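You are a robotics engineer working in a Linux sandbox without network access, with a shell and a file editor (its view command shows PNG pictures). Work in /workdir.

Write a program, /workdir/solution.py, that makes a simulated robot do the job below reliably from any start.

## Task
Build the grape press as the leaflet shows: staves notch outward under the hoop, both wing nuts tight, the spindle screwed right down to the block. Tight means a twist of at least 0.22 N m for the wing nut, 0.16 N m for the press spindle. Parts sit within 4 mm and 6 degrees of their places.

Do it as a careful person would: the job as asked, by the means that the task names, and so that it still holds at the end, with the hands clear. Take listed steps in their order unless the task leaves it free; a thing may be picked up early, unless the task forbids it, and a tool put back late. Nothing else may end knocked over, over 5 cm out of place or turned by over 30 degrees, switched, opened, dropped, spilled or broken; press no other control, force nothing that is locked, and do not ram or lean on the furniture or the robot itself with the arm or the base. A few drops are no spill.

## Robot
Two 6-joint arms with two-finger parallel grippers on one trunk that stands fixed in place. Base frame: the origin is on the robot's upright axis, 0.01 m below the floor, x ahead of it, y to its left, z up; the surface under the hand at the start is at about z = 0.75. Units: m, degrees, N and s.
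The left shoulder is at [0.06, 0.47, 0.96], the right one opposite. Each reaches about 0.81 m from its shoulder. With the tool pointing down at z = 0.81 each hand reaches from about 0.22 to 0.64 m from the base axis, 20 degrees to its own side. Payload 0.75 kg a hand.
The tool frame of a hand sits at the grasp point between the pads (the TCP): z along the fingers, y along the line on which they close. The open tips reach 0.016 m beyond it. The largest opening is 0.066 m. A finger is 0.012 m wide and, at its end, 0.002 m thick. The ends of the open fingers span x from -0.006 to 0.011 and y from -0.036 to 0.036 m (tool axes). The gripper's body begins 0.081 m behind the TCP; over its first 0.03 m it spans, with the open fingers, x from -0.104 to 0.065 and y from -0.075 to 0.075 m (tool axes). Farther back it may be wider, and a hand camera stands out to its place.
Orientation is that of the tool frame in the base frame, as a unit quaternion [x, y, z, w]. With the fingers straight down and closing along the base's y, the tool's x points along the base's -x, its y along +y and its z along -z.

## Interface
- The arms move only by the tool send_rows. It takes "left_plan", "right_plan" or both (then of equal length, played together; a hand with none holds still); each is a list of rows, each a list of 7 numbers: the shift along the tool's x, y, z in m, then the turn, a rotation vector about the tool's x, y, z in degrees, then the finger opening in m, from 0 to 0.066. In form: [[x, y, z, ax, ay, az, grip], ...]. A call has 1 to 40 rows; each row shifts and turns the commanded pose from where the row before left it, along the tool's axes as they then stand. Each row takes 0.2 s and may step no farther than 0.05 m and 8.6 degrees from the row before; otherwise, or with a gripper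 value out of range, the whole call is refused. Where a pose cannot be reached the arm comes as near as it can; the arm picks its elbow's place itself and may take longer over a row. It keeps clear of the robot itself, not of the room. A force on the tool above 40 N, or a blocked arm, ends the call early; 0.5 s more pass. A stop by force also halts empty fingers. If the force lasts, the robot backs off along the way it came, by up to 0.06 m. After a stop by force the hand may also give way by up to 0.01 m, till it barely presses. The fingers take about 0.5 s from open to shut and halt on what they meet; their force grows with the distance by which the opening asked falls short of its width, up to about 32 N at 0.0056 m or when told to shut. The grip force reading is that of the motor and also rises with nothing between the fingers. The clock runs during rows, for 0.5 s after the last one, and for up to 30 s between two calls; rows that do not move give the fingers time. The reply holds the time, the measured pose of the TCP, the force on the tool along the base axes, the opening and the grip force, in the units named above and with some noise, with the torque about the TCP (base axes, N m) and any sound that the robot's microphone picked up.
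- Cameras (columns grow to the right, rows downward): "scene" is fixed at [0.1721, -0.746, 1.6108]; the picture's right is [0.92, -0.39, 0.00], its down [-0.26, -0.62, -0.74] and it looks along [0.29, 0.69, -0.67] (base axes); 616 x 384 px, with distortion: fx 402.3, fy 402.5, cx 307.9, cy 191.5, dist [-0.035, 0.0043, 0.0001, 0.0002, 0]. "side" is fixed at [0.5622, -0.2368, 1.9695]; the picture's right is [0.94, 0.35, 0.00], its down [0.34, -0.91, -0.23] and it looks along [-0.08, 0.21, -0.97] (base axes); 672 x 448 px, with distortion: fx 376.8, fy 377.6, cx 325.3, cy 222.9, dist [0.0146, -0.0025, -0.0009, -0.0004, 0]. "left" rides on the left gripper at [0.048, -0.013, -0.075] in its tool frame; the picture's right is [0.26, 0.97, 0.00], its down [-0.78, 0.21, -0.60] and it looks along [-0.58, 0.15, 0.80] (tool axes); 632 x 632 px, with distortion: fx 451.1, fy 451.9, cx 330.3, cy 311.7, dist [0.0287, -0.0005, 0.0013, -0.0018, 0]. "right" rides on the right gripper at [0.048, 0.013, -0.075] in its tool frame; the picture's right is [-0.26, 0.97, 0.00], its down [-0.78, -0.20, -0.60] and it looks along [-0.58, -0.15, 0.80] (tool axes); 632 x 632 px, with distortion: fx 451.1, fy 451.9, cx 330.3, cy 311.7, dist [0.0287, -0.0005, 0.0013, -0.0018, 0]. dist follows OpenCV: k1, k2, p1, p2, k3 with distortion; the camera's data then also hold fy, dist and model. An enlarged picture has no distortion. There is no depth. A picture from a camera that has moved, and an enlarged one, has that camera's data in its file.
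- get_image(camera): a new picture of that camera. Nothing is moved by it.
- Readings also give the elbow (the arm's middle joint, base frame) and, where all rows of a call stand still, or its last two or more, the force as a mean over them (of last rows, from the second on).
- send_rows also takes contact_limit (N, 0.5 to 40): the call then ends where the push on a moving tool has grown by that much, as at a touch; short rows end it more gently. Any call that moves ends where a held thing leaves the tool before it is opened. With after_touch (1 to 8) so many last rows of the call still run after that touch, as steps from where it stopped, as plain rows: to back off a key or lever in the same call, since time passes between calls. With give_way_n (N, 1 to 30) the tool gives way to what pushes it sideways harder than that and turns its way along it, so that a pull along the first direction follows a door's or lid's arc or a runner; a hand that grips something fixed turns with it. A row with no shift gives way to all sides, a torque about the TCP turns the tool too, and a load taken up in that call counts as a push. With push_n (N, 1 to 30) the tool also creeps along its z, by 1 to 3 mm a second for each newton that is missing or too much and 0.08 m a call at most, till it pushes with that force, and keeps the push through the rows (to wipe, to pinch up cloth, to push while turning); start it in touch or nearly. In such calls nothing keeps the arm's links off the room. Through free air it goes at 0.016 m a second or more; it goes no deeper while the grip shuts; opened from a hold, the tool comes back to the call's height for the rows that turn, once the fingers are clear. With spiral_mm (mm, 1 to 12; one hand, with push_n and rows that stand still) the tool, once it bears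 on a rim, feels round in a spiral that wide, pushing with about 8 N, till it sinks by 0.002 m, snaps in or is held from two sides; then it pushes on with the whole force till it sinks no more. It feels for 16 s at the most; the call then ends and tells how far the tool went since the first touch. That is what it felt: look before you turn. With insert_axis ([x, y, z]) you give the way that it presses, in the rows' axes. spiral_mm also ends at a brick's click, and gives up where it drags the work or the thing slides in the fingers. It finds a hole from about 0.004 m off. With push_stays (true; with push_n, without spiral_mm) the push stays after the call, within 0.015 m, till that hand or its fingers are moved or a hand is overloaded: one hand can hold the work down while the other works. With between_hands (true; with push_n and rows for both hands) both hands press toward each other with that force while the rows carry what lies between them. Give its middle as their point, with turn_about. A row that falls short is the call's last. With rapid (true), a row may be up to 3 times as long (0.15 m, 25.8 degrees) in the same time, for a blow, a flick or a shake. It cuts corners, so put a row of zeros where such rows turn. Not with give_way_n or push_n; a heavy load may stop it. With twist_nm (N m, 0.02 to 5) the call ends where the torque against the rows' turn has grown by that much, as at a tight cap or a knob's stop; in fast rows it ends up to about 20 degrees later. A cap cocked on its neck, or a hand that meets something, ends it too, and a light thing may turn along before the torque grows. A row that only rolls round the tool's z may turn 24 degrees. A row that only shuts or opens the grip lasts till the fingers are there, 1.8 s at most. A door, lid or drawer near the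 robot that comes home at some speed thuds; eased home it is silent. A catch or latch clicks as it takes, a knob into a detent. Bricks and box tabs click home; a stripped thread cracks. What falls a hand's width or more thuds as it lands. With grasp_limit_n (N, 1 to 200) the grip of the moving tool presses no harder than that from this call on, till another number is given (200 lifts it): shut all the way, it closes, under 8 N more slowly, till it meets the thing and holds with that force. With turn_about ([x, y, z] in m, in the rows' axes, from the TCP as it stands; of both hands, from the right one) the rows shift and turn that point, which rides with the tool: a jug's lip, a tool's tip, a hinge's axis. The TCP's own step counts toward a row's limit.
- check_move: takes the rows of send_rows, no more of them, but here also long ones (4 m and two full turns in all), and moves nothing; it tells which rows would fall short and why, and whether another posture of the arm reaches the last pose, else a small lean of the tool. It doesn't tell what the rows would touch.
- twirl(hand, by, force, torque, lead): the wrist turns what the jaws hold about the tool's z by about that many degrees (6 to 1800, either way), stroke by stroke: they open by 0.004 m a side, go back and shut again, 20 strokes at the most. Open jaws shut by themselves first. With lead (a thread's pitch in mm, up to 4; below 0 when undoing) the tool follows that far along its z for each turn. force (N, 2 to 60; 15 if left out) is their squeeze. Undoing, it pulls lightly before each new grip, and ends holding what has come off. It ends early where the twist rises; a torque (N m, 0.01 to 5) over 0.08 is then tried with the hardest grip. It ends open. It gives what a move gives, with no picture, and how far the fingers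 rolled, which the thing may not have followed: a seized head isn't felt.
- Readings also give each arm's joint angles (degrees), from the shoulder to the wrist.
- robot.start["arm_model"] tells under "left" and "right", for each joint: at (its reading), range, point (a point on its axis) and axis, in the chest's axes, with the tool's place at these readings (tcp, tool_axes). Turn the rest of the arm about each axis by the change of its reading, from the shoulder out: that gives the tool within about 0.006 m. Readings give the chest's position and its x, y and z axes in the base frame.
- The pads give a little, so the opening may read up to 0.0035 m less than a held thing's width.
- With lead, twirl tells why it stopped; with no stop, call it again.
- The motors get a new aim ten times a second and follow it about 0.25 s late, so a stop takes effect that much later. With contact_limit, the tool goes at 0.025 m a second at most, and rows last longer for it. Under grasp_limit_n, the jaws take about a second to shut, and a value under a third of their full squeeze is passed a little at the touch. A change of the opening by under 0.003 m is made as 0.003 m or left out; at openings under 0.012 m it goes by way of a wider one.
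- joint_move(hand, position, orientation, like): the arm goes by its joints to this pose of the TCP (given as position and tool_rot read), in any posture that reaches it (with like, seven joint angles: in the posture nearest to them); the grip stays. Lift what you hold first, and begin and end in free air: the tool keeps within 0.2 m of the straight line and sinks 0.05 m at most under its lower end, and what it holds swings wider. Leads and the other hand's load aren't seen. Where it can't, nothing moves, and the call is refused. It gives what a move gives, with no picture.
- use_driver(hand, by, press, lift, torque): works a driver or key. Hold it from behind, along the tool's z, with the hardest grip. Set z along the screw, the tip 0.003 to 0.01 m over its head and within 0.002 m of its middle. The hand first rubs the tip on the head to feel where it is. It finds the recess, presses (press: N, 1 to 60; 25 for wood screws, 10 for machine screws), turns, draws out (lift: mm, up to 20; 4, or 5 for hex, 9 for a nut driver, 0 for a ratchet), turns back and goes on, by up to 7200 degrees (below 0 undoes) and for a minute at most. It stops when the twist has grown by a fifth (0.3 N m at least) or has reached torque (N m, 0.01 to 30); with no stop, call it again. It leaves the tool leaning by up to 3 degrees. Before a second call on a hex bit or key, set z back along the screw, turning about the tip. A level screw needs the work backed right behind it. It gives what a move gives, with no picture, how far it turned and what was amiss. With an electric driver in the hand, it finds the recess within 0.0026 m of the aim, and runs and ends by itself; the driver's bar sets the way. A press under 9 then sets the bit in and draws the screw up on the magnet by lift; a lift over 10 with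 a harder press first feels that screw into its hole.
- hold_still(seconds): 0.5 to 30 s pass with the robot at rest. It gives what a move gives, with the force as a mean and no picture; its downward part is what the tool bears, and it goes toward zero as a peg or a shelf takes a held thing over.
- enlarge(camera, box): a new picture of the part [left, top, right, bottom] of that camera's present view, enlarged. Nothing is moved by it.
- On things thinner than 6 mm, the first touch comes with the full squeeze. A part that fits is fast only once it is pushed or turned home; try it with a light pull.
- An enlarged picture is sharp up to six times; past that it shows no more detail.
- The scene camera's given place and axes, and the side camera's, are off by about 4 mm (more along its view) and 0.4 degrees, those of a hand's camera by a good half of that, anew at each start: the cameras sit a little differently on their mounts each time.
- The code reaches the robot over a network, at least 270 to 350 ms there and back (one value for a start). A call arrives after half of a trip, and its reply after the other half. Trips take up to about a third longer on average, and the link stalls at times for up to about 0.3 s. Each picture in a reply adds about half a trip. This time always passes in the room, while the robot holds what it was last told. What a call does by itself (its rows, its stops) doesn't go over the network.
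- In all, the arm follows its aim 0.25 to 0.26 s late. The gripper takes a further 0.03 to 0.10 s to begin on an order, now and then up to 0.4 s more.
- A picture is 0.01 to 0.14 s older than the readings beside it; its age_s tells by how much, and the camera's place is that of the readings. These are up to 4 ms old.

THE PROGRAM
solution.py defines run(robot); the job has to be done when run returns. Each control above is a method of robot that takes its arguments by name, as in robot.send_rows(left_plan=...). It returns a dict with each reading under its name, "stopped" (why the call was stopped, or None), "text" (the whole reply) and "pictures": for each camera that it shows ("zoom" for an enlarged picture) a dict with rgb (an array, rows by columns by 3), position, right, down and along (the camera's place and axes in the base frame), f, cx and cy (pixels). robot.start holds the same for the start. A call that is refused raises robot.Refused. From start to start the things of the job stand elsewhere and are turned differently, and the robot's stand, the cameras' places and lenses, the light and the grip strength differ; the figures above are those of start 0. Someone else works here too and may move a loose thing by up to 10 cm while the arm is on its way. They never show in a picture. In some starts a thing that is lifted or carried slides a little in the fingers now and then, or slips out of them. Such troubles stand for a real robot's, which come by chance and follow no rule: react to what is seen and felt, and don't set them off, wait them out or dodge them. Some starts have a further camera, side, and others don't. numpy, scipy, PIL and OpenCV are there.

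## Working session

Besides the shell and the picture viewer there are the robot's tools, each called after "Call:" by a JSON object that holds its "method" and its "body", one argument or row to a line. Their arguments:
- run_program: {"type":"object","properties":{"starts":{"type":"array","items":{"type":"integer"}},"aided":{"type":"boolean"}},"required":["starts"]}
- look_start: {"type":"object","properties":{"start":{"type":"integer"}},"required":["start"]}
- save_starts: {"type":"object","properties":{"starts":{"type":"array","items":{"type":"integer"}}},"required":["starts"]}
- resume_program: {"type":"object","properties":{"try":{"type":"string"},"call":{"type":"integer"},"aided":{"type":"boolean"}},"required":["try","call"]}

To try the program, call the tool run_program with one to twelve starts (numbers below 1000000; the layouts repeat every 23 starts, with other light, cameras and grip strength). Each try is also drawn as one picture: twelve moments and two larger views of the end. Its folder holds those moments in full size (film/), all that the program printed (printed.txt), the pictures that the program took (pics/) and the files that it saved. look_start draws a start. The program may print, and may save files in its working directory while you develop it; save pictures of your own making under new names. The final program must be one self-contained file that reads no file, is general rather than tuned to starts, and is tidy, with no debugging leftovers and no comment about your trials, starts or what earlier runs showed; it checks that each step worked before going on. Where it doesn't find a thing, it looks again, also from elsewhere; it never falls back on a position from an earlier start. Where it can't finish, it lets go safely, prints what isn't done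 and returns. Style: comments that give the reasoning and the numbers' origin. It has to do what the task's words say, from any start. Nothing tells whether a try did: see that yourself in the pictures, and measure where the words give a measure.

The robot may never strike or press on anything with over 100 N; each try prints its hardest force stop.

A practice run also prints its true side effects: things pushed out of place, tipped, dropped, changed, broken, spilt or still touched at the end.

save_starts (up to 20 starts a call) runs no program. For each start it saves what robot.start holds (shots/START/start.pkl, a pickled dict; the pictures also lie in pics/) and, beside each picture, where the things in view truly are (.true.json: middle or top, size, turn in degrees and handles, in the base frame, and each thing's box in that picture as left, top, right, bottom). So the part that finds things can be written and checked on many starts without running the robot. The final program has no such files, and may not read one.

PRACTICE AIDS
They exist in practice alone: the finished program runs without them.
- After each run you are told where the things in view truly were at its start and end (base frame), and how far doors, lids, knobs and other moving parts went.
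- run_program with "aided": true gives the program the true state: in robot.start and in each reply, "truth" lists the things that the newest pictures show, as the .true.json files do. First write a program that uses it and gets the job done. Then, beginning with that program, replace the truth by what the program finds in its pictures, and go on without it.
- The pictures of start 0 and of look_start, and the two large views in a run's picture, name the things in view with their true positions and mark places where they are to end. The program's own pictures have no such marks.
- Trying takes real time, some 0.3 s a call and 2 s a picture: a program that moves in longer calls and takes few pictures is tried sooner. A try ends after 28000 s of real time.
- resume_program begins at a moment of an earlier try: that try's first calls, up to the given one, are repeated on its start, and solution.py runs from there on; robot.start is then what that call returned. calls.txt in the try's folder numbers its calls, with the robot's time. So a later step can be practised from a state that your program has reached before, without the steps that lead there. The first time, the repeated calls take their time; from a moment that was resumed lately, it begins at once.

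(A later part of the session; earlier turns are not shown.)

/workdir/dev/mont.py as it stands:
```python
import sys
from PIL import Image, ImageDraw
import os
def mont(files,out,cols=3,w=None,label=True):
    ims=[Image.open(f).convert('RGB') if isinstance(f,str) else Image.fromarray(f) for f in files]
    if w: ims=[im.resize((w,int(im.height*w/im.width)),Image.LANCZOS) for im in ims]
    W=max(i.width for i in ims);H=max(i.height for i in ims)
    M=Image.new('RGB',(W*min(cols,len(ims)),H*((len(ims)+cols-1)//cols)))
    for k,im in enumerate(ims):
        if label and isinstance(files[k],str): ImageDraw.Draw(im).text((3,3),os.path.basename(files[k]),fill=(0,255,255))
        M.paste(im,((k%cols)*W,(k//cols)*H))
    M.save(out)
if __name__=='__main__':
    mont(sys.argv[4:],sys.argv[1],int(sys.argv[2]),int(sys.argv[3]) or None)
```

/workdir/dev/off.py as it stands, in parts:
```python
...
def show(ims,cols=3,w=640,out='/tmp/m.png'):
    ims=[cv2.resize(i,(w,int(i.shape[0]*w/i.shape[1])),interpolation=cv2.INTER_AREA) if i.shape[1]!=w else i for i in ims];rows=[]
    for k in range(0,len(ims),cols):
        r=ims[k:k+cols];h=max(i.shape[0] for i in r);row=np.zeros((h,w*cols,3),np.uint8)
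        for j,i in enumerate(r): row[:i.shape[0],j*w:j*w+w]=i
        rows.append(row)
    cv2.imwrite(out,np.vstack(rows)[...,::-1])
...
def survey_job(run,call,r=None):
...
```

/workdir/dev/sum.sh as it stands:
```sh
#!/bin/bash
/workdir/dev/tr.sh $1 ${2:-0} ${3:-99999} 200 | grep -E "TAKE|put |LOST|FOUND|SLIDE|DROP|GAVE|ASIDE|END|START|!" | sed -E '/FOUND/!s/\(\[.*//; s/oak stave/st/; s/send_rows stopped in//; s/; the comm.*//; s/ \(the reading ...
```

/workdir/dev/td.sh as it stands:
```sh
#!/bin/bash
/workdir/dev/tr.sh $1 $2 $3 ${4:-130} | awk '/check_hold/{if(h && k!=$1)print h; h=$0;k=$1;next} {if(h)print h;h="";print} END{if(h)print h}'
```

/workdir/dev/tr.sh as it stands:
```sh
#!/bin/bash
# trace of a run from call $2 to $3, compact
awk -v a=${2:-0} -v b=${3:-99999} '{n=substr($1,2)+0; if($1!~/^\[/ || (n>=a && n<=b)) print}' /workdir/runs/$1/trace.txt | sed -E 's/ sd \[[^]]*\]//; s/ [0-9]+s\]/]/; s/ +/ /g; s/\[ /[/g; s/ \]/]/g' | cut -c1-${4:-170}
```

```bash
cd /workdir && dev/td.sh 043_start16 856 890 | cut -c1-170 | tail -40; cat dev/dm.py | head -20; grep -c SHOVE runs/043_*/trace.txt
```

```text
[856] inspected press spindle [13.4 -204.9 5.3 74.2 -48.2]
[856] TAKE press spindle right 14.0 swivel 0 [0. 0. 42.] tilt 16 cost 13.8 final False at [13.4 -204.9 5.3 74.2 -48.2] ([0.473, -0
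[858] settle 1.1 1 [-0.3 0.8 0.7 -0.2 0.4 0.1] q [18.5 27.9 105.7 16.8 36.6 -24.6]
[859] check_place sup 0.56 n 440 [1. 0.9 -0.5 0.2 0. 0.5]
[860] settle 0.6 1 [0.4 0.5 0.2 -0. 0.2 -0.1] q [18.3 31.8 105.7 19.4 32.7 -27.9]
[861] check_place sup 0.55 n 380 [-0.3 0.1 0.3 0. 0.7 -0.2]
[861] settle 0.8 0 [0.7 0.3 -0.1 -0. -0.5 0.1] q [18.3 31.8 105.7 19.4 32.7 -27.9]
[862] grip 0 gap 12.9
[864] check_hold sup 0.58 n 316 [-0. -0. 0.1 -0.5 0.1 0.2]
[864] PUT press spindle [0.4 0.7 161.3 0. -120.] gap 12.9
[866] settle 1.5 1 [0.2 -0.9 -1.1 -0.7 0.3 0.3] q [24.8 46.2 50.8 58.2 84.4 85.7]
[869] check_hold sup 0.51 n 664 [0.3 0.1 -0.4 1. -0.4 -0.8]
[870] settle 2.0 1 [0.5 0.9 1.7 0.1 -0.3 0.2] q [24.8 44.8 53.4 59.5 82.5 84.4]
[878] settle 1.5 8 [-0.4 -0.4 -1.4 -0.2 0.4 -0.] q [24.7 45.5 55.1 59.7 81.6 83.1]
[879] lower [0.3 -0.6 -5.7 -0.5 -0.4 0.2]
[880] lower [0.4 -0.4 -1.3 -0.3 0.1 0.1]
[883] check_hold sup 0.42 n 484 [0.5 -0.7 0.1 0.4 0.4 0.5]
[883] misfit [1.5 -0.8 0.8 0.2]
[883] put True 19
[885] grip 28.4 gap 28.1
[886] CKPT press spindle real 1686 cpu 284
[888] END real 1692 cpu 284
"dm.py RUN call... : the last overlay pictures of these calls"
import sys,glob
from mont import mont
fs=[]
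for c in sys.argv[2:]:
    g=sorted(glob.glob(f'/workdir/runs/{sys.argv[1]}/d{int(c):04d}_*.jpg'));k=g[-1].split('/')[-1].split('_')[1];fs+=[f for f in g if f.split('/')[-1].split('_')[1]==k]
print([f.split('/')[-1] for f in fs]);mont(fs,'/tmp/m.png',min(3,len(fs)),520)
runs/043_start10/trace.txt:0
runs/043_start14/trace.txt:0
runs/043_start16/trace.txt:0
runs/043_start19/trace.txt:0
runs/043_start21/trace.txt:0
runs/043_start23/trace.txt:0
runs/043_start7/trace.txt:0
```

```bash
cd /workdir && dev/td.sh 043_start19 850 980 | cut -c1-170 | grep -v "settle\|grip\|lower" | head -70
```

```text
[850] check_place sup 0.73 n 186 [-0.6 0.9 0.4 0. -0.2 0.1]
[852] check_place sup 0.64 n 167 [-0.1 0.1 0. -0. -0. -0.3]
[855] check_hold sup 0.68 n 136 [-0. 0.9 -0.1 0.5 0.1 -0.8]
[855] DROP
[856] ! send_rows heard: thud
[856] LOST wing nut [-58.3 -157.6 203.9 23. -133.3] ['start_nut', 'hover', 'drive', 'travel', 'follow', 'send']
[868] searched False MB 623
[920] searched True MB 744
[920] STOCK 52 cpu 654
[920] leaflet [193.3 -64.2 4.1 0.3 -9.1] 
[920] stave rack [-0.3 310. 0.1 0.3 -0.] 
[920] pressing plate [0.4 -1. 51.1 1. 77.2] 
[920] spindle holder [55.1 -345.6 -1.7 0.1 -0.1] 
[920] wing nut [-255.8 -283. -0.3 0.1 11.6] 
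[920] oak stave [56.5 -0.3 36.5 1.3 0.7] 
[920] oak stave [39.1 -39. 35.6 0.1 -45.7] 
[920] oak stave [0.1 54.7 35.8 0.4 90.] 
[920] oak stave [-53.6 -0.3 35.5 1.1 179.5] 
[920] oak stave [0. -54.8 35.6 0.1 -90.3] 
[920] oak stave [-38.5 -39.2 35.7 0.5 -134.7] 
[920] press spindle [21.3 -427.1 5.5 75. -166.8] 
[920] oak stave [-38.8 39.2 36.2 0.6 134.2] 
[920] oak stave [39.4 39.4 35.8 0.4 45.] 
[920] iron hoop [1.5 -0.3 117.5 0.3 -0.2] 
[920] pressing block [1. 0. 66.3 0.7 75.4] 
[920] press beam [0.2 1. 165.1 0.2 179.6] 
[920] wing nut [254.2 79.4 119.5 66.4 81.] 
[920] STOCK 64 cpu 654
[920] FOUND wing nut [254.2 79.4 119.5 66.4 81.] ([0.397, -0.39, 0.797], -47.0, 0, [0.786, 0.809])
[926] inspected wing nut [-255.6 -283. 0.4 0. 11.4]
[926] TAKE wing nut right 19.4 swivel 0 [0. 0. 7.] tilt 0 cost 10.8 final False at [-255.6 -283. 0.4 0. 11.4] ([0.318, -0.352, 0.7
[929] check_place sup 0.68 n 170 [0. 0.2 0.2 0. 0. -0.2]
[931] check_place sup 0.63 n 210 [-0.1 0.2 0.3 0. -0. -0.]
[936] check_hold sup 0.55 n 169 [-0.1 0.3 0.3 0.6 1.6 1.2]
[941] check_hold sup 0.79 n 172 [0.3 0.1 -0.8 -0.3 -0.6 -0.]
[944] check_hold sup 0.76 n 172 [-0. 0. 0. -0.3 -0.5 -0.2]
[951] inspected wing nut [-259.1 80.1 0.5 0.1 117.2]
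[951] TAKE wing nut right 19.4 swivel 0 [0. 0. 7.] tilt 37 cost 0.8 final True at [-259.1 80.1 0.5 0.1 117.2] ([0.318, -0.352, 0.7
[954] check_place sup 0.73 n 187 [0.8 -0.3 0.5 -0.1 -0.1 -1.2]
[956] check_place sup 0.67 n 168 [-0. -0.7 -0.4 -0. 0.1 -0.1]
[960] check_hold sup 0.76 n 137 [0.3 0.1 -0.6 0.1 -0.1 -0.2]
[966] check_hold sup 0.69 n 262 [-0.9 -0.7 1.3 0.7 -0.4 -0.7]
[971] swing right 120 press False gap 17.8 tq [0.3 -0.2 0.3]
[974] check_hold sup 0.70 n 180 [0.4 0.3 0. -0.4 -0.7 1.2]
[974] misfit [0.1 -0.3 0.8 59.3]
[974] START NUT True 14
[977] CKPT wing nut real 2337 cpu 657
[977] GAVE UP no hand can get at the wing nut
[977] CKPT gave up real 2338 cpu 658
```

```bash
cd /workdir && cat src/p2_vision.py
```

```text
# ---------------------------------------------------------------------------------------------
# Seeing. A "body" is a pair (mesh, pose).
# ---------------------------------------------------------------------------------------------

SQUARE = 130  # over a square of table this wide, a thing shows much the same outline
SLACKS = (2, 3, 4, 6, 9, 14, 20)  # pixels by which an outline may miss an edge in a coarse search


def hidden(points, bodies):
    """Which points lie behind a body; both are given in the camera's frame."""
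    out = np.zeros(len(points), bool)
    rays = points / norm(points, axis=1, keepdims=True)
    for mesh, pose in bodies:
        middle = apply(pose, mesh.middle)
        near = np.flatnonzero(~out & (middle @ middle - (rays @ middle) ** 2 < mesh.radius ** 2))
        if len(near):
            quads, normals = mesh.quads @ pose[:3, :3].T + place_of(pose), mesh.normals @ pose[:3, :3].T
            plane = (normals * quads[:, 0]).sum(1)
            quads, normals, plane = (np.float32(a[plane < 0]) for a in (quads, normals, plane))
            some = np.float32(points[near])
            behind = some @ normals.T < plane - 0.2
            for side in np.cross(quads, np.roll(quads, -1, 1)).transpose(1, 2, 0):
                behind &= some @ side <= 0
            out[near] = behind.any(1)
    return out


class View:
    """A picture without distortion, and the pose of its camera."""

    def __init__(self, picture):
        self.rgb, self.f = np.ascontiguousarray(picture['rgb'], np.uint8), picture['f']
        self.centre = np.array([picture['cx'], picture['cy']])
        self.size = np.array(self.rgb.shape[1::-1])
        self.free = np.full(self.rgb.shape[:2], 255, np.uint8)  # 0 where the robot is in the way
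        if picture.get('dist') is not None:
            lens, ideal = (np.array([[self.f, 0, self.centre[0]], [0, fy, self.centre[1]], [0, 0, 1]])
                           for fy in (picture.get('fy', self.f), self.f))
            self.rgb, self.free = (cv2.undistort(image, lens, np.array(picture['dist'], float), None, ideal)
                                   for image in (self.rgb, self.free))
        self.free = cv2.erode(self.free // 255, np.ones((11, 11)), borderValue=0)
        self.pose = shift(1000 * np.array(picture['position']))
        axes = np.c_[picture['right'], picture['down'], picture['along']]
        self.pose[:3, :3] = Rotation.from_matrix(axes).as_matrix()
        # The logarithm makes edges independent of the light; the 60 keeps dark grain out.
        self.image = np.log(cv2.GaussianBlur(np.float32(self.rgb), (0, 0), 0.8) + 60)
        self.blockers = [(STAND.mesh, np.eye(4))]  # bodies of the robot
        self.open = self.telling = self.free  # where a search heeds the tint, and where the edges
        self.tint, self.edges, self.maps = None, None, {}

    def pixels(self, seen):
        """Pixels of points in the camera's frame."""
        return seen[..., :2] / np.maximum(seen[..., 2:], 1) * self.f + self.centre

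    def project(self, points):
        return self.pixels(apply(inv(self.pose), points))

    def shows(self, pixels):
        column, row = np.clip(pixels, 0, self.size - 1).astype(int).T
        return self.free[row, column] > 0

    def blot(self, points, margin):
        """Ignore what lies behind a convex piece of the robot."""
        hull = cv2.convexHull(np.int32(np.clip(self.project(points), -20000, 20000)))
        cv2.fillConvexPoly(self.free, hull, 0)
        cv2.polylines(self.free, [hull], True, 0, 2 * margin)

    def outline(self, bodies, others=(), spacing=6, whole=False):
        """Points on the bodies' visible edges, so many pixels apart, and the edges' normals in the picture.

        whole: also those behind the robot or beyond the picture's border.
        """
        to_camera = inv(self.pose)
        seen = [(mesh, to_camera @ pose) for mesh, pose in [*bodies, *others, *([] if whole else self.blockers)]]
        ends = []
        for mesh, pose in seen[:len(bodies)]:
            eye = place_of(inv(pose)) - mesh.edges[:, :1]
            first, second = ((eye * mesh.edges[:, 2:]).sum(2) > 0).T
            ends.append(mesh.edges[(first != second) | (mesh.sharp & first), :2] @ pose[:3, :3].T + place_of(pose))
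        ends = np.concatenate(ends)
        ends = ends[ends[..., 2].max(1) > 25]
        for near, far in (ends[:, 0], ends[:, 1]), (ends[:, 1], ends[:, 0]):  # cut 20 mm before the lens
            cut = near[:, 2] < 20
            near[cut] += (far - near)[cut] * (20 - near[cut, 2:]) / (far - near)[cut, 2:]
        along = self.pixels(ends[:, 1]) - self.pixels(ends[:, 0])
        length = norm(along, axis=1) + 1e-9
        marks = np.arange(spacing / 2, length.sum() - 1e-6, spacing)
        edge = np.searchsorted(np.cumsum(length), marks)
        back = (np.cumsum(length)[edge] - marks) / length[edge]
        share = np.c_[back, 1 - back] / ends[edge, :, 2]  # even steps in the picture, not in space
        points = (ends[edge] * share[..., None]).sum(1) / share.sum(1, keepdims=True)
        normals = (along / length[:, None])[edge, ::-1] * [1, -1]
        keep = np.flatnonzero(self.shows(self.pixels(points)) | whole)
        keep = keep[~hidden(points[keep], seen)]
        return apply(self.pose, points[keep]), normals[keep]

    def slopes(self, points, normals, frame):
        """Pixels that outline points go along their normals for each mm or degree of a twist in a frame."""
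        seen = apply(inv(self.pose), points)
        slope = np.c_[normals, -(normals * seen[:, :2]).sum(1) / seen[:, 2]] * self.f / seen[:, 2:]
        slope = slope @ self.pose[:3, :3].T @ frame[:3, :3]
        return np.c_[slope, np.radians(np.cross(apply(inv(frame), points), slope))]

    def match(self, points, normals, reach):
        """How far along its normal each outline point has an edge, and how clear that is (0 to 1)."""
        steps = np.arange(-reach - 2, reach + 3)
        line = self.project(points)[:, None] + normals[:, None] * steps[:, None]
        beside = normals[:, None, ::-1] * [2, -2]
        profile = sum(cv2.remap(self.image, np.float32(line + k * beside), None, cv2.INTER_LINEAR,
                                borderMode=cv2.BORDER_REPLICATE) for k in (-1, 0, 1)) / 3
        change = norm(profile[:, 2:] - profile[:, :-2], axis=2)
        before, here, after, steps = change[:, :-2], change[:, 1:-1], change[:, 2:], steps[2:-2]
        peak = (here > before) & (here >= after) & self.shows(line[:, 2:-2]).T
        best = (peak * here / (here + 0.08) * np.exp(-0.5 * (steps / (0.6 * reach)) ** 2)).argmax(1)
        before, here, after, peak = (a[np.arange(len(best)), best] for a in (before, here, after, peak))
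        between = np.clip(0.5 * (before - after) / np.minimum(before - 2 * here + after, -1e-9), -0.5, 0.5)
        return steps[best] + between, peak * here ** 2 / (here ** 2 + 0.06 ** 2)

    def rule_out_edges(self, bodies):
        """For a search by edges alone: leave out those of these bodies, in the three nearest directions."""
        points, normals = self.outline(bodies, (), 3)
        rest = np.ones((8, *self.free.shape), np.uint8)
        rest.put(self.spots(points, np.eye(4)[None]) + self.layers(normals, np.c_[-1:2]), 0)
        self.open, self.tint, self.maps = self.free, 100 * self.free, {}
        self.telling = self.free * [cv2.erode(layer, np.ones((7, 7))) for layer in rest]

    def rule_out_faces(self, bodies, tint, table):
        """For a search: leave out what these bodies and the robot cover, and map a tint against some table points."""
        self.open, self.maps = self.free.copy(), {}
        for mesh, pose in [*bodies, *self.blockers]:
            for quad in apply(inv(self.pose) @ pose, mesh.quads):
                if quad[:, 2].min() > 20:
                    cv2.fillConvexPoly(self.open, np.int32(self.pixels(quad)), 0)
        self.open = self.telling = cv2.erode(self.open, np.ones((9, 9)))
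        colours = np.log(cv2.GaussianBlur(np.float32(self.rgb), (0, 0), 1.5) + 10).reshape(-1, 3)
        bare = self.spots(table, np.eye(4)[None])[0]
        bare = bare[self.open.take(bare) > 0]
        colours -= np.median(colours[bare] if len(bare) else colours, 0)
        self.tint = np.uint8(100 * np.clip(2 * colours @ np.float32(tint) - 0.5, 0, 1)) * self.open.ravel()

    def tinted(self, points, moves):
        """For each move of some points, the share that is in the open, and the share that has the tint."""
        spots = self.spots(points, moves)
        return self.open.take(spots).mean(1), self.tint.take(spots).mean(1) / 100

    def edge_maps(self, slack):
        """For eight directions: how clear an edge lies within so many pixels (0 to 100; 25 if unseen)."""
        if self.edges is None:
            dx, dy = (cv2.Sobel(self.image, cv2.CV_32F, *order, scale=0.25) for order in ((1, 0), (0, 1)))
            xx, xy, yy = (cv2.GaussianBlur(a @ np.ones(3, np.float32), (0, 0), 1)
                          for a in (dx * dx, dx * dy, dy * dy))
            even, odd = np.array([xx - yy, 2 * xy]) / (xx + yy + 0.05 ** 2)
            self.edges = [np.uint8(100 * np.maximum(even * np.cos(a) + odd * np.sin(a), 0) ** 2)
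                          for a in np.arange(8, dtype=np.float32) * np.pi / 4]
        if slack not in self.maps:
            disc = cv2.getStructuringElement(cv2.MORPH_ELLIPSE, (2 * slack + 1,) * 2)
            self.maps[slack] = np.where(self.telling, [cv2.dilate(m, disc) for m in self.edges * self.telling], 25)
        return self.maps[slack]

    def spots(self, points, moves):
        """For each move (row) and point (column), the number of its pixel."""
        seen = np.float32((inv(self.pose) @ moves)[:, :3]).transpose(1, 0, 2) @ np.float32(
            np.c_[points, np.ones(len(points))].T)
        scale = np.float32(self.f) / np.maximum(seen[2], 1)
        column, row = (np.int32(np.clip(seen[k] * scale + np.float32(self.centre[k] + 0.5), 0, int(self.size[k]) - 1))
                       for k in (0, 1))
        return row * int(self.size[0]) + column

    def layers(self, normals, turned=0):
        """Where in the edge maps the layer for each normal begins."""
        return np.int32((np.round(heading(normals) / 22.5) + turned) % 8 * self.size.prod())

    def score(self, points, normals, moves, slack):
        """For each move of an outline (row), the edge maps under its points."""
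        return self.edge_maps(slack).take(self.spots(points, moves) + self.layers(normals))


# move: takes the bodies to where they are seen. sureness: the inverse covariance of that move,
# as a twist in the frame. support: the share of the outline on edges. weakest: that share for the
# direction in which it is least. count: the outline's points in view.
Fit = namedtuple('Fit', 'move sureness support weakest count', defaults=(np.zeros((6, 6)), 0, 0, 0))


def merit(fit):
    """Chance alone gives a support of about 0.15."""
    return (fit.support - 0.15) * np.sqrt(fit.count)


def refine(views, bodies, frame, doubt, others=(), move=np.eye(4), reaches=(6, 4, 3, 2, 2)):
    """Lay the bodies' outline on the nearest edges. doubt: how far they may be off, as a twist in the frame."""
    prior = np.diag(1 / np.square(doubt, dtype=float))
    for reach in reaches:
        found = []
        for view in views:
            points, normals = view.outline([(mesh, move @ pose) for mesh, pose in bodies], others, 5)
            if len(points):
                found.append((view.slopes(points, normals, frame), *view.match(points, normals, reach)))
        if not found:
            return Fit(move)
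        slopes, offsets, clear = map(np.concatenate, zip(*found))
        so_far, step = untwist(inv(frame) @ move @ frame), np.zeros(6)
        for _ in range(6):
            miss = offsets - slopes @ step
            weighted = slopes.T * clear / (1 + (4 * miss / reach) ** 2)
            step = np.linalg.solve(weighted @ slopes + prior, weighted @ offsets - prior @ so_far)
        move = frame @ twist(step) @ inv(frame) @ move
    borne, shifts = clear * (abs(miss) < 1), slopes[:, :3]
    by_direction = np.linalg.eigvals(np.linalg.pinv(shifts.T @ shifts) @ (shifts.T * borne) @ shifts).real
    return Fit(move, weighted @ slopes, borne.mean(), by_direction.min(), len(miss))


def locate(views, bodies, frame, span, doubt, others=(), tries=3):
    """Search a grid of twists, span to either side, for the bodies, and refine the best few."""
    sparse = [view.outline(bodies, others, 5) for view in views]
    every = sum(len(points) for points, _ in sparse) // 200 + 1
    sparse = [(view, points[::every], normals[::every])
              for view, (points, normals) in zip(views, sparse) if len(points)]
    if not sparse:
        return Fit(np.eye(4))
    pace = np.sqrt(np.mean(np.concatenate([view.slopes(*outline, frame) for view, *outline in sparse]) ** 2, 0))
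    for slack in SLACKS:
        halves = np.int32(np.multiply(span, pace) / (1.5 * slack) + 0.5)
        if np.prod(2 * halves + 1.0) < 20000:
            break
    cells = np.indices(2 * halves + 1).reshape(6, -1).T - halves
    moves = frame @ twist(cells / (halves + 0.5) * span) @ inv(frame)
    score = sum(view.score(*outline, moves, slack).sum(1) for view, *outline in sparse)
    fits = []
    while len(fits) < tries and (score.any() or not fits):
        best = score.argmax()
        score[abs(cells - cells[best]).max(1) <= 1] = 0
        fits.append(refine(views, bodies, frame, doubt, others, moves[best], (2 * slack + 2, slack + 3, 4, 3)))
    best = max(fits, key=merit)
    return refine(views, bodies, frame, doubt, others, best.move, (3, 2, 2))


def likeliest(views, kind, guesses, span, doubt, others=(), tries=3):
    """Locate a thing round each of some poses. Gives the pose and the fit of the best."""
    fits = [locate(views, [(kind.mesh, guess)], guess, span, doubt, others, tries) for guess in guesses]
    best = np.argmax([merit(fit) for fit in fits])
    return fits[best].move @ guesses[best], fits[best]


class Relief:
    """The heights of the table and of the bodies on it, on a grid of 4 mm."""

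    def __init__(self, table, bodies):
        self.tops = np.full((300, 400), table, np.float32)
        for mesh, pose in bodies:
            dots = apply(pose, mesh.dots(3))
            np.maximum.at(self.tops.ravel(), self.cells(dots) % self.tops.size, dots[:, 2])
        self.near = cv2.dilate(self.tops, np.ones((5, 5)))

    @staticmethod
    def cells(points):
        return np.int32(points[..., 0] / 4) * 400 + np.int32(points[..., 1] / 4 + 200)

    def drop(self, kind, pose, moves):
        """Raise level moves of a thing till it lies on top. Also tells where it is then borne on all sides."""
        # Its core, a cell within its faces, gets into every nook that the thing itself does.
        dots = np.float32(apply(pose, kind.dots - 4 * (kind.dots - kind.mesh.middle) / kind.mesh.half))
        cells = self.cells(dots + np.float32(place_of(moves))[:, None])
        rises = (self.tops.take(cells, mode='wrap') - dots[:, 2]).max(1)
        touching = self.near.take(cells, mode='wrap') - dots[:, 2] > rises[:, None] - 7
        sides = (dots - dots.mean(0)) @ apply(yaw(np.arange(0, 360, 30)), X).T > -2
        return shift(np.outer(rises + 4, Z)) @ moves, (np.float32(touching) @ sides).all(1)


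def hunches(views, kind, rests, centres, relief):
    """Poses in which a thing may lie on the squares of table round some centres, the likeliest first.

    relief: what it may lie on; None for the bare table.
    """
    found = []
    for centre, rest in itertools.product(centres, rests):
        size = norm(apply(rest, kind.mesh.corners)[:, :2], axis=1).max()
        n = int(SQUARE / (3.5 + size / 25))
        grid = shift(np.c_[(np.indices((n, n)).reshape(2, -1).T + 0.5 - n / 2) * SQUARE / n, np.zeros(n * n)])
        probes = centre + place_of(grid[::7]) + apply(rest, kind.mesh.middle)
        scales = {view: view.f / norm(centre - place_of(view.pose)) for view in views}  # pixels to the mm
        seeing = [view for view in views if scales[view] > 0.5 and view.shows(view.project(probes)).any()]
        period = kind.period if lean(rest) < 1 else 360
        for angle in np.linspace(0, period, int(np.radians(period) * size * n / SQUARE / 1.6) + 1, endpoint=False):
            pose = shift(centre) @ yaw(angle) @ rest
            moves, borne = relief.drop(kind, pose, grid) if relief else (grid, np.ones(n * n, bool))
            if not borne.any():
                continue
            sights, tinted = shares = np.zeros((2, n * n))
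            for view in seeing:
                shares[:, borne] += view.tinted(apply(pose, kind.few_dots), moves[borne])
            likeness = tinted / (sights + 0.5)
            likely = np.flatnonzero(likeness > 0.25)
            if len(likely):
                score = np.zeros(n * n)
                for view in seeing:
                    points, normals = view.outline([(kind.mesh, pose)], (), scales[view] * kind.mesh.radius / 8, whole=True)
                    slack = min(SLACKS, key=lambda slack: abs(slack - 0.7 * scales[view] * SQUARE / n))
                    # Wood grain can pass for a thing's sides or for its ends; for both, it gives up to about 25.
                    parts = (normals @ np.linalg.eigh(normals.T @ normals)[1]) ** 2
                    sides, ends = (view.score(points, normals, moves[likely], slack) @ (parts / parts.sum(0))).T
                    score[likely] += np.maximum(np.sqrt(sides * ends) - 25, 0)
                score *= likeness ** 2 / np.sqrt(sights + 1)
                peaks = (score == cv2.dilate(score.reshape(n, n), np.ones((7, 7))).ravel()) & (score > 0.5)
                found += [(score[k], moves[k] @ pose) for k in np.flatnonzero(peaks)]
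    taken = np.zeros((0, 4))
    for _, pose in sorted(found, key=lambda pair: -pair[0]):
        new = np.r_[apply(pose, kind.mesh.middle), heading(pose[:3, 0] + pose[:3, 2])]
        if not ((norm((taken - new)[:, :3], axis=1) < 15) & (abs(wrap(taken[:, 3] - new[3], 180)) < 35)).any():
            taken = np.vstack([taken, new])
            yield pose


def clearest(views, kind, pose, others):
    """The few views that show most of a thing."""
    worth = {}
    for view in views:
        to_camera = inv(view.pose)
        dots = apply(to_camera @ pose, kind.few_dots)
        shown = dots[view.shows(view.pixels(dots))]
        clear = ~hidden(shown, [(mesh, to_camera @ place) for mesh, place in [*others, *view.blockers]])
        worth[view] = (clear.sum() / len(dots)) ** 2 * view.f / norm(dots[0])
    return [view for view in sorted(views, key=worth.get)[-6:] if worth[view] > 0.2]


def recognise(views, kind, pose, span, others, loose=1):
    """Fit a thing that rests near a pose, trying each way round that looks alike. Gives its pose and the fit.

    loose: how much less sure than on the bare table its height and lean are.
    """
    frame = shift(apply(pose, kind.mesh.middle))
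    doubt = [span / 2, span / 2, 0.7 * loose, 0.3 * loose, 0.3 * loose, span]
    spin = min(np.degrees(span / kind.mesh.radius) + 4, 25)
    # The way it is thought to lie has a small start. It stands on its head only where something props it.
    odds = np.where(lean(pose @ kind.twins) < 135, 1, 0.85 * (loose > 1))
    odds[0] = 1.05
    fits = [(odd, twin, locate(views, [(kind.mesh, twin)], frame, [span, span, *[0.3 * (loose - 1)] * 3, spin], doubt, others))
            for odd, twin in zip(odds, pose @ kind.twins) if odd]
    _, twin, fit = max(fits, key=lambda found: found[0] * merit(found[2]))
    return fit.move @ twin, fit
```

View /workdir/runs/043_start19/film.png

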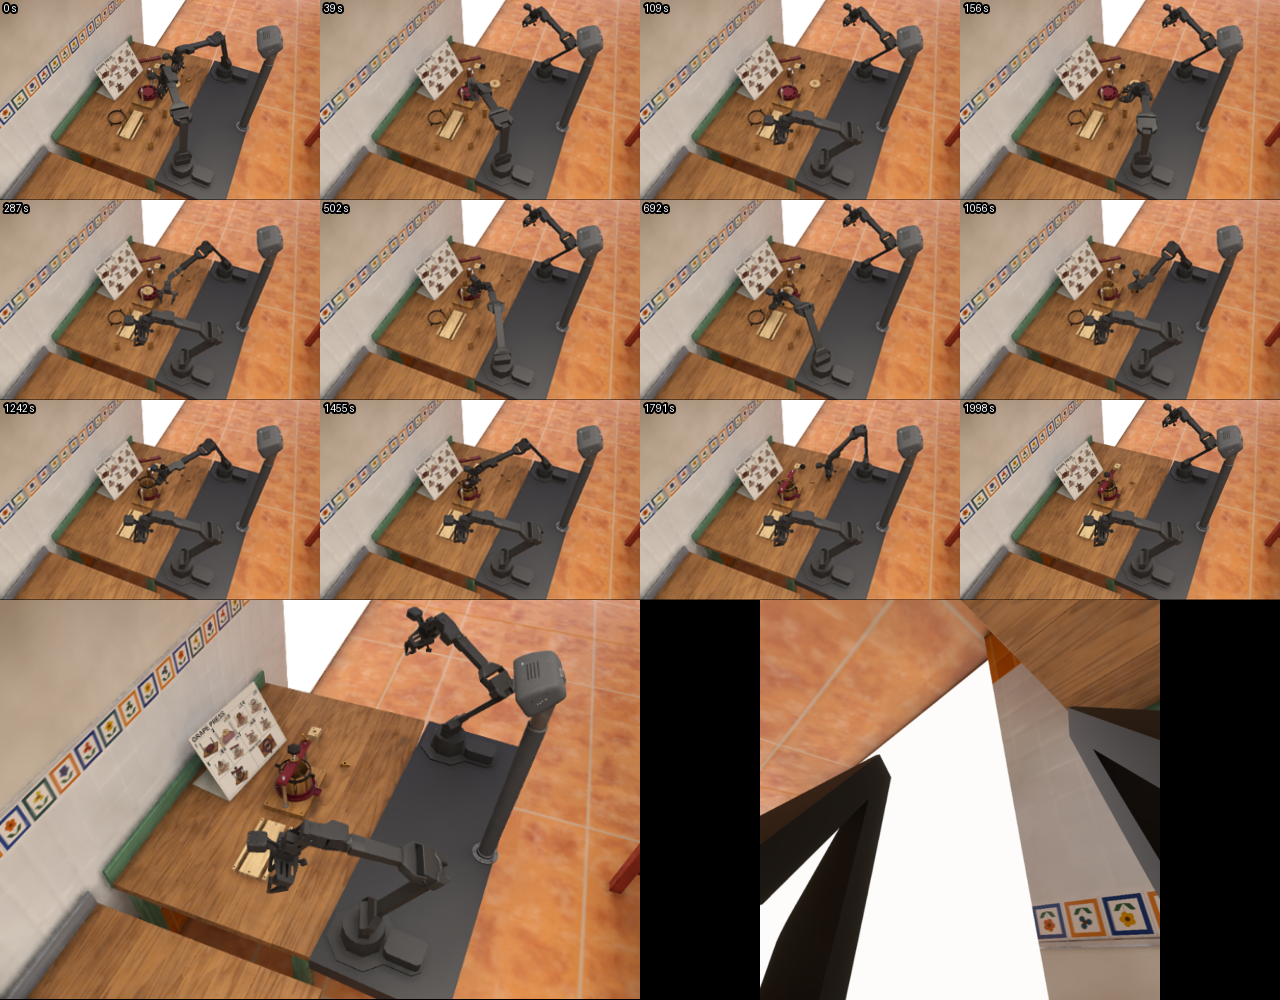

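```bash
cd /workdir && cat dev/off.py | head -70; ls runs/043_start19/pics | awk -F_ '$1>=857 && $1<=870'; ls runs/043_start19/sv_*; for s in 7 10 14 16 19; do grep -E "FOUND (wing|press sp|press beam)|LOST (wing|press sp|press beam)" runs/043_start$s/trace.txt | cut -c1-150; done
```

```text
"offline helpers"
import sys,pickle,glob,os,time,json
sys.path.insert(0,'/workdir/dev')
from core import *
import core
from mont import mont
np.set_printoptions(suppress=True,linewidth=200,precision=2)
def draw(v,bodies,others=(),k=1,col=(0,255,0),im=None):
    if im is None:
        im=v.rgb.copy();im[v.free==0,2]|=96;im=cv2.resize(im,None,fx=k,fy=k,interpolation=cv2.INTER_CUBIC)
    if len(bodies):
        p,n=v.outline(bodies,others,4/k)
        for u in (v.project(p)+.5)*k-.5: im[int(round(u[1])),int(round(u[0]))]=col
    return im
def load(run):
    "list of (call, kwargs, state, picture)"
    run='/workdir/runs/'+run
    L=pickle.load(open(run+'/log.pkl','rb'));fs=sorted((f for f in glob.glob(run+'/pics/*.png') if not os.path.basename(f).startswith('000')),key=lambda f:int(os.path.basename(f).split('_')[0]))
    P=[];last={}
    if L[0][2]['clock']>1: fs=fs[len(L[0][2]['pictures']):]
    for n,k,q,i in L:
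        last.update(q)
        for c,p in q.get('pictures',{}).items():
            if n=='start': continue
            p.update(file=fs[len(P)],cam=k['camera'],zoom=c=='zoom',state=dict(last),call=i);P.append(p)
    return L,P
def pic(p): return {**p,'rgb':cv2.imread(p['file'])[...,::-1].copy()}
class Fake:
    def __init__(s,start): s.start=start
    def get_image(s,camera): return {'pictures':{camera:pic(s.p)}}
def handview(arm,p):
    arm.robot=Fake(None);arm.robot.p=p;arm.read(p['state']);return arm.look()
class Run:
    "views of a run with the calibration of one of its checkpoints"
    def __init__(s,run,ck=None):
        s.L,s.P=load(run);cks=sorted(glob.glob(f'/workdir/runs/{run}/ck_*.pkl'),key=lambda f:int(f.split('_')[-1][:-4]))
        s.ck=pickle.load(open(cks[-1] if ck is None else f'/workdir/runs/{ck}.pkl' if isinstance(ck,str) else f'/workdir/runs/{run}/ck_{ck}.pkl','rb'))
        st=pickle.load(open('/workdir/shots/0/start.pkl','rb'));s.arms={h:Arm(Fake(st),h) for h in('left','right')}
        for a,x in zip(s.arms.values(),s.ck['arms']): a.faults=x['faults'];a.mount=x['mount'];a.sightings=x['sightings']
        s.base=s.ck['things'][0]['pose'];s.truth=s.L[0][2].get('truth')
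    def view(s,call):
        p=[p for p in s.P if p['call']==call][0]
        if p['cam'] in s.arms and not p['zoom']: return handview(s.arms[p['cam']],p)
        v=View(pic(p));v.pose=s.ck['job']['fixes'][p['cam']]@v.pose;return v
def show(ims,cols=3,w=640,out='/tmp/m.png'):
    ims=[cv2.resize(i,(w,int(i.shape[0]*w/i.shape[1])),interpolation=cv2.INTER_AREA) if i.shape[1]!=w else i for i in ims];rows=[]
    for k in range(0,len(ims),cols):
        r=ims[k:k+cols];h=max(i.shape[0] for i in r);row=np.zeros((h,w*cols,3),np.uint8)
        for j,i in enumerate(r): row[:i.shape[0],j*w:j*w+w]=i
        rows.append(row)
    cv2.imwrite(out,np.vstack(rows)[...,::-1])
def fitparams(make,p,views,reaches=(8,5,3,2,2),sd=None):
    "make(p,k) -> (bodies,others) for view k; Gauss-Newton on edges, by finite differences of nearest edge"
    p=np.array(p,float);p0=p.copy();sd=np.full(len(p),20.) if sd is None else np.array(sd,float)
    def ends(b): return np.concatenate([m.edges[:,:2]@q[:3,:3].T+q[:3,3] for m,q in b])
    for reach in reaches:
        Js=[];os_=[];cs=[]
        for k,v in enumerate(views):
            b,o=make(p,k);pts,n=v.outline(b,o,5)
            if not len(pts): continue
            off,c=v.match(pts,n,reach);E=ends(b);d=E[:,1]-E[:,0]
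            t=np.clip(((pts[:,None]-E[:,0])*d).sum(2)/((d*d).sum(1)+1e-9),0,1);e=norm(E[:,0]+t[...,None]*d-pts[:,None],axis=2).argmin(1);t=t[np.arange(len(e)),e][:,None]
            J=[]
            for i in range(len(p)):
                E2=ends(make(p+np.eye(len(p))[i]*.05,k)[0]);J.append(((v.project(E2[e,0]*(1-t)+E2[e,1]*t)-v.project(E[e,0]*(1-t)+E[e,1]*t))*n).sum(1)/.05)
            Js.append(np.array(J).T);os_.append(off);cs.append(c)
        J,off,c=map(np.concatenate,(Js,os_,cs));s=np.zeros(len(p))
        for _ in range(6):
            m=off-J@s;W=J.T*c/(1+(4*m/reach)**2);s=np.linalg.solve(W@J+np.diag(1/sd**2),W@off-(p-p0)/sd**2)
        p=p+s
860_right.json
860_right.png
862_right.json
862_right.png
864_right.json
864_right.png
865_zoom.json
865_zoom.png
866_zoom.json
866_zoom.png
868_right.json
868_right.png
870_right.json
870_right.png
runs/043_start19/sv_1004.pkl
runs/043_start19/sv_347.pkl
runs/043_start19/sv_515.pkl
runs/043_start19/sv_611.pkl
runs/043_start19/sv_694.pkl
runs/043_start19/sv_749.pkl
runs/043_start19/sv_808.pkl
runs/043_start19/sv_868.pkl
runs/043_start19/sv_920.pkl
[759 1432s] LOST press beam [ 125.7 -308.9   78.6    2.     4.3] ['put', 'hover', 'drive', 'travel', 'follow', 'send']
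[771 1460s]   FOUND press beam [ 119.6 -311.1    0.1    0.2    3.6] ([0.648, -0.303, 0.744], -87.0, 0, [0.733, 0.755])
[815 1537s] LOST wing nut [-109.4 -450.9  196.2    0.3  126.9] ['start_nut', 'hover', 'drive', 'travel', 'follow', 'send']
[827 1558s]   FOUND wing nut [-108.3 -452.2   -0.6    0.   127.2] ([0.418, -0.442, 0.745], -53.0, 0, [0.733, 0.756])
[857 1610s] LOST wing nut [  -2.9 -103.6  251.8    1.9  157. ] ['start_nut', 'hover', 'drive', 'travel', 'follow', 'send']
[869 1638s]   FOUND wing nut [   0.1 -105.1  189.9    1.3  -18.7] ([0.53, -0.096, 0.934], -19.0, 0, [0.923, 0.946])
[882 1670s] LOST wing nut [-153.6   -1.3   23.9    0.3    0.2] ['fetch', 'set_down', 'hover', 'drive', 'travel', 'follow', 'send']
[894 1699s]   FOUND wing nut [-156.3   -3.6   -0.1    0.    23.7] ([0.375, 0.007, 0.745], -157.0, 0, [0.733, 0.756])
[950 1798s] LOST press spindle [-12.8 -89.7 249.   30.2 140. ] ['put', 'hover', 'drive', 'travel', 'follow', 'send']
[831 1625s] LOST press beam [ 157.  -300.1    7.1    0.7   68. ] ['fetch', 'take', 'travel', 'follow', 'send']
[843 1655s]   FOUND press beam [ 160.4 -303.2    0.6    0.3   66.1] ([0.635, -0.282, 0.746], 150.0, 0, [0.735, 0.757])
[888 1735s] LOST wing nut [-108.1 -311.2   44.4    0.8  124.8] ['fetch', 'take', 'travel', 'follow', 'send']
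[900 1762s]   FOUND wing nut [-106.1 -311.5   -0.3    0.1  125.2] ([0.37, -0.264, 0.747], -60.0, 0, [0.735, 0.758])
[914 1791s] LOST wing nut [ -39.8 -138.7  200.    22.6 -102. ] ['start_nut', 'hover', 'drive', 'travel', 'follow', 'send']
[926 1819s]   FOUND wing nut [-102.6 -225.4   13.5  120.3 -128.6] ([0.374, -0.172, 0.743], -134.0, 123, [0.728, 0.759])
[971 1926s] LOST wing nut [-102.2 -224.   167.4  122.8 -128. ] ['start_nut', 'hover', 'drive', 'travel', 'follow', 'send']
[983 1954s]   FOUND wing nut [-102.  -223.9   13.2  119.7 -127.5] ([0.375, -0.171, 0.743], -133.0, 123, [0.728, 0.759])
[1031 2083s] LOST press spindle [-231.7 -102.1   96.7   81.5  124.9] ['fetch', 'set_down', 'hover', 'drive', 'travel', 'follow', 'send']
[1043 2111s]   FOUND press spindle [-248.6 -118.7    4.9   74.8  129.1] ([0.285, -0.041, 0.753], 97.0, 74, [0.706, 0.799])
[953 1701s] LOST press beam [ 156.8 -244.4  221.5    0.2  142.7] ['put', 'hover', 'drive', 'travel', 'follow', 'send']
[965 1726s]   FOUND press beam [ 174.7 -333.4   -1.4    0.3  131.4] ([0.662, -0.397, 0.756], 38.0, 0, [0.745, 0.767])
[1056 1871s] LOST wing nut [-221.6   45.2   17.5    0.1   33.7] ['fetch', 'set_down', 'hover', 'bring', 'settle', 'travel', 'follow', 'send']
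[1068 1901s]   FOUND wing nut [-220.4   45.3    0.5    0.    33.7] ([0.293, 0.006, 0.756], 30.0, 0, [0.745, 0.768])
[1116 1987s] LOST press spindle [  -9.6 -372.8  220.2   73.9 -176.9] ['put', 'hover', 'drive', 'travel', 'follow', 'send']
[1128 2010s]   FOUND press spindle [ -13.4 -382.     5.9   74.9 -179.1] ([0.485, -0.393, 0.762], -153.0, 74, [0.72, 0.805])
[662 1206s] LOST press beam [ 156.7 -358.4   96.     1.9   40. ] ['put', 'hover', 'drive', 'travel', 'follow', 'send']
[674 1232s]   FOUND press beam [ 152.6 -360.4   -0.3    0.4   39. ] ([0.647, -0.429, 0.75], -51.0, 0, [0.739, 0.761])
[780 1420s] LOST wing nut [ -5.  106.4 248.2   3.1 178.4] ['start_nut', 'hover', 'drive', 'travel', 'follow', 'send']
[792 1447s]   FOUND wing nut [-100.2  137.1    0.1    0.    47. ] ([0.396, 0.069, 0.751], -133.0, 0, [0.739, 0.762])
[840 1552s] LOST press spindle [  13.9 -200.5  253.2   72.5  -50. ] ['put', 'hover', 'drive', 'travel', 'follow', 'send']
[852 1575s]   FOUND press spindle [  14.1 -203.9    6.    75.1  -48.6] ([0.473, -0.295, 0.757], -30.0, 74, [0.712, 0.802])
[796 1510s] LOST press beam [ 168.6 -414.5   14.3    1.6  127.5] ['fetch', 'take', 'travel', 'follow', 'send']
[808 1538s]   FOUND press beam [ 176.5 -415.    -0.8    0.4  127.2] ([0.759, -0.453, 0.754], -139.0, 0, [0.743, 0.765])
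[856 1626s] LOST wing nut [ -58.3 -157.6  203.9   23.  -133.3] ['start_nut', 'hover', 'drive', 'travel', 'follow', 'send']
[920 1748s]   FOUND wing nut [254.2  79.4 119.5  66.4  81. ] ([0.397, -0.39, 0.797], -47.0, 0, [0.786, 0.809])
[992 1902s] LOST press spindle [ -56.8 -295.3   34.1   75.2 -127. ] ['fetch', 'set_down', 'hover', 'drive', 'travel', 'follow', 'send']
[1004 1926s]   FOUND press spindle [  -0.9 -386.5    5.1   74.7 -134.3] ([0.594, -0.435, 0.76], -54.0, 74, [0.721, 0.799])
```

```bash
cd /workdir && sed -n 70,120p dev/off.py; cat dev/sv.sh; cat dev/svtest.py 2>/dev/null | head -40; dev/sum.sh 043_start10 900 1030; cat > /tmp/a.py <<'E'
from off import *
job,views,truth,points=survey_job('043_start19',868)
show([v.rgb for v in views],3,500)
E
rm -f /tmp/m.png; dev/py /tmp/a.py
```

```text
        p=p+s
    print('sup',np.mean(c*(abs(m)<1)).round(2),'p',p,'sd',np.sqrt(np.diag(inv(W@J+np.diag(1/sd**2)))));return p
KINDS={k.name:k for k in vars(core).values() if isinstance(k,Kind)}
def survey_of(run):
    V=[]
    for d in pickle.load(open(f'/workdir/runs/{run}/views.pkl','rb')):
        v=View.__new__(View);v.__dict__.update(d);v.open=v.telling=v.free;v.edges=None;v.maps={};v.image=np.log(cv2.GaussianBlur(np.float32(v.rgb),(0,0),.8)+60);V.append(v)
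    r=Run(run);T=[Thing(k,shift([t['centre'][0]*1000,t['centre'][1]*1000,r.base[2,3]])@yaw(t['yaw']+(90 if k in(HOOP,BEAM) else 0))@k.rests[0]) for t in r.truth for k in [KINDS.get(t['name'])] if k and k.pinches]
    for a in r.arms.values(): a.joints=PARKED+[0,1.,.2,0,0,0]
    for v in V[:-12]: v.blockers=r.arms['left'].bodies()+r.arms['right'].bodies()
    return V,r,T
def things_of(r): return [Thing(KINDS[t['kind']],t['pose'],t['seat']) for t in r.ck['things']]
def file_of(r,call): return [p['file'] for p in r.P if p['call']==call][0]
def job_of(r):
    j=Builder.__new__(Builder);j.arms=list(r.arms.values());T=things_of(r);j.scene=Scene(j.arms,T[0]);j.scene.things=T;j.__dict__.update(r.ck['job']);return j
def survey_job(run,call,r=None):
    "job and views of the survey that ended at a call"
    r=r or Run(run);d=pickle.load(open(f'/workdir/runs/{run}/sv_{call}.pkl','rb'));j=job_of(r)
    T=[Thing(KINDS[n],p,s) for n,p,s in d['things']];j.scene=Scene(j.arms,T[0]);j.scene.things=T;V=[]
    for x in d['views']:
        p=[p for p in r.P if p['call']==x['call']][0];v=View(pic(p));v.pose=x['pose'];v.free=v.open=v.telling=cv2.imdecode(x['free'],0);v.cam=p['cam'];v.call=x['call']
        if p['zoom']:
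            for a in j.arms: a.read(p['state'])
            v.blockers+=j.arms[0].bodies()+j.arms[1].bodies()
        V.append(v)
    truth=[]
    for n,k,q,i in r.L:
        if d['views'][0]['call']<=i<=call:
            for t in q.get('truth') or []:
                if not any(u['name']==t['name'] and norm(np.subtract(u['centre'],t['centre']))<.004 for u in truth): truth.append(t)
    return j,V,truth,d['points']
def unknown(j,truth):
    return [t for t in truth if t['name'] in KINDS and KINDS[t['name']].pinches and not any(h.kind.name==t['name'] and norm(h.middle-np.array(t['centre'])*1000)<22 for h in j.scene.things)]
#!/bin/bash
a=();b=();i=0;for x in "$@"; do ((i++%2)) && b+=($x) || a+=($x); done
cd /workdir; python3 dev/build.py >/dev/null; (dev/py svtest.py "${a[@]}" > /tmp/o1 2>&1 & dev/py svtest.py "${b[@]}" > /tmp/o2 2>&1; wait); cat /tmp/o1 /tmp/o2 | sed "s/array//g; s/'oak stave', //g; s/  */ /g; s/\.\([],]\)/\1/g; s/[()]//g" | awk '/^ (true|new)/{printf "%s",$0;next}{printf "\n%s",$0}'; echo
"svtest.py RUN:CALL ... : replay the search after a survey"
from off import *
import core
R={}
if os.environ.get("V"):
    _r=core.recognise
    def rec(v,k,p,*a):
        q,f=_r(v,k,p,*a)
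        if f.weakest>.3: print("      rec",a[-1],apply(B@p,k.mesh.middle).round(),lean(p).round(),"->",apply(B@q,k.mesh.middle).round(),lean(q).round(),round(f.support,2),round(f.weakest,2),f.count,round(room(apply(q,k.dots)[None],j.scene.things).min(),1),round(time.process_time()-t0))
        return q,f
    core.recognise=rec
for a in sys.argv[1:]:
    run,c=a.split(':');run=run if '_' in run else '041_start'+run;c=int(c)
    r=R.setdefault(run,None) or Run(run);R[run]=r
    j,V,truth,pts=survey_job(run,c,r);B=inv(j.scene.base.pose);un=unknown(j,truth);before=list(j.scene.things)
    core.STOCK[STAVE]=sum(t.kind is STAVE for t in before)+sum(t['name']=='oak stave' for t in un)
    if len(V)==9: V=[V[1],V[4]]+V[6:]
    near=np.r_[pts[len(pts)//2][:2],j.scene.table];t0=time.process_time()
    ok=j.search(V,near+[(x,y,0) for x in(-SQUARE,0,SQUARE) for y in(-SQUARE,0,SQUARE)],True)
    print(a,ok,f'{time.process_time()-t0:.0f}s','gone',[(t.kind.name,apply(B,t.middle).round()) for t in before if t not in j.scene.things])
    print('    true',[(apply(B,np.array(t['centre'])*1000).round(),t['tilt']) for t in un])
    print('    new ',[(t.kind.name,apply(B,t.middle).round(),round(float(lean(t.pose)))) for t in j.scene.things if t not in before],flush=True)

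[900] FOUND wing nut [-106.1 -311.5 -0.3 0.1 125.2] ([0.37, -0.26, 0.74], -60.0, 0, [0.73, 0.75])
[904] wing nut right 19.4 swivel 0 [0. 0. 7.] tilt 38 cost 0.8 final True at [-105.5 -311.4 0.8 0.2 125.6] 
[913] DROP
[914] ! send_rows heard: thud
[914] LOST wing nut [-39.8 -138.7 200. 22.6 -102.] ['start_nut', 'hover', 'drive', 'travel', 'follow', 'send']
[926] FOUND wing nut [-102.6 -225.4 13.5 120.3 -128.6] ([0.37, -0.17, 0.74], -134.0, 123, [0.72, 0.75])
[930] wing nut right 19.4 swivel 0 [0. 0. 7.] tilt 38 cost 1.1 final True at [-53.9 -414.2 0.2 0.1 56.7] 
[953] START NUT True 15
[960] wing nut right 41.2 swivel 0 [0. 0. 16.] tilt 41 cost 41.0 final True at [-102.3 -225.2 15.1 123.1 -128.4] 
[970] DROP
[971] ! send_rows heard: thud
[971] LOST wing nut [-102.2 -224. 167.4 122.8 -128.] ['start_nut', 'hover', 'drive', 'travel', 'follow', 'send']
[983] FOUND wing nut [-102. -223.9 13.2 119.7 -127.5] ([0.37, -0.17, 0.74], -133.0, 123, [0.72, 0.75])
[987] wing nut right 41.2 swivel 0 [0. 0. 16.] tilt 40 cost 40.9 final True at [-102.2 -224.2 15.4 122.8 -128.1] 
[1011] START NUT True 14
[1019] press spindle right 14.0 swivel 0 [17. 0. 77.] tilt 47 cost 14.0 final False at [21.7 -256.7 5.6 74.6 -44.] 
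[1030] DROP
```

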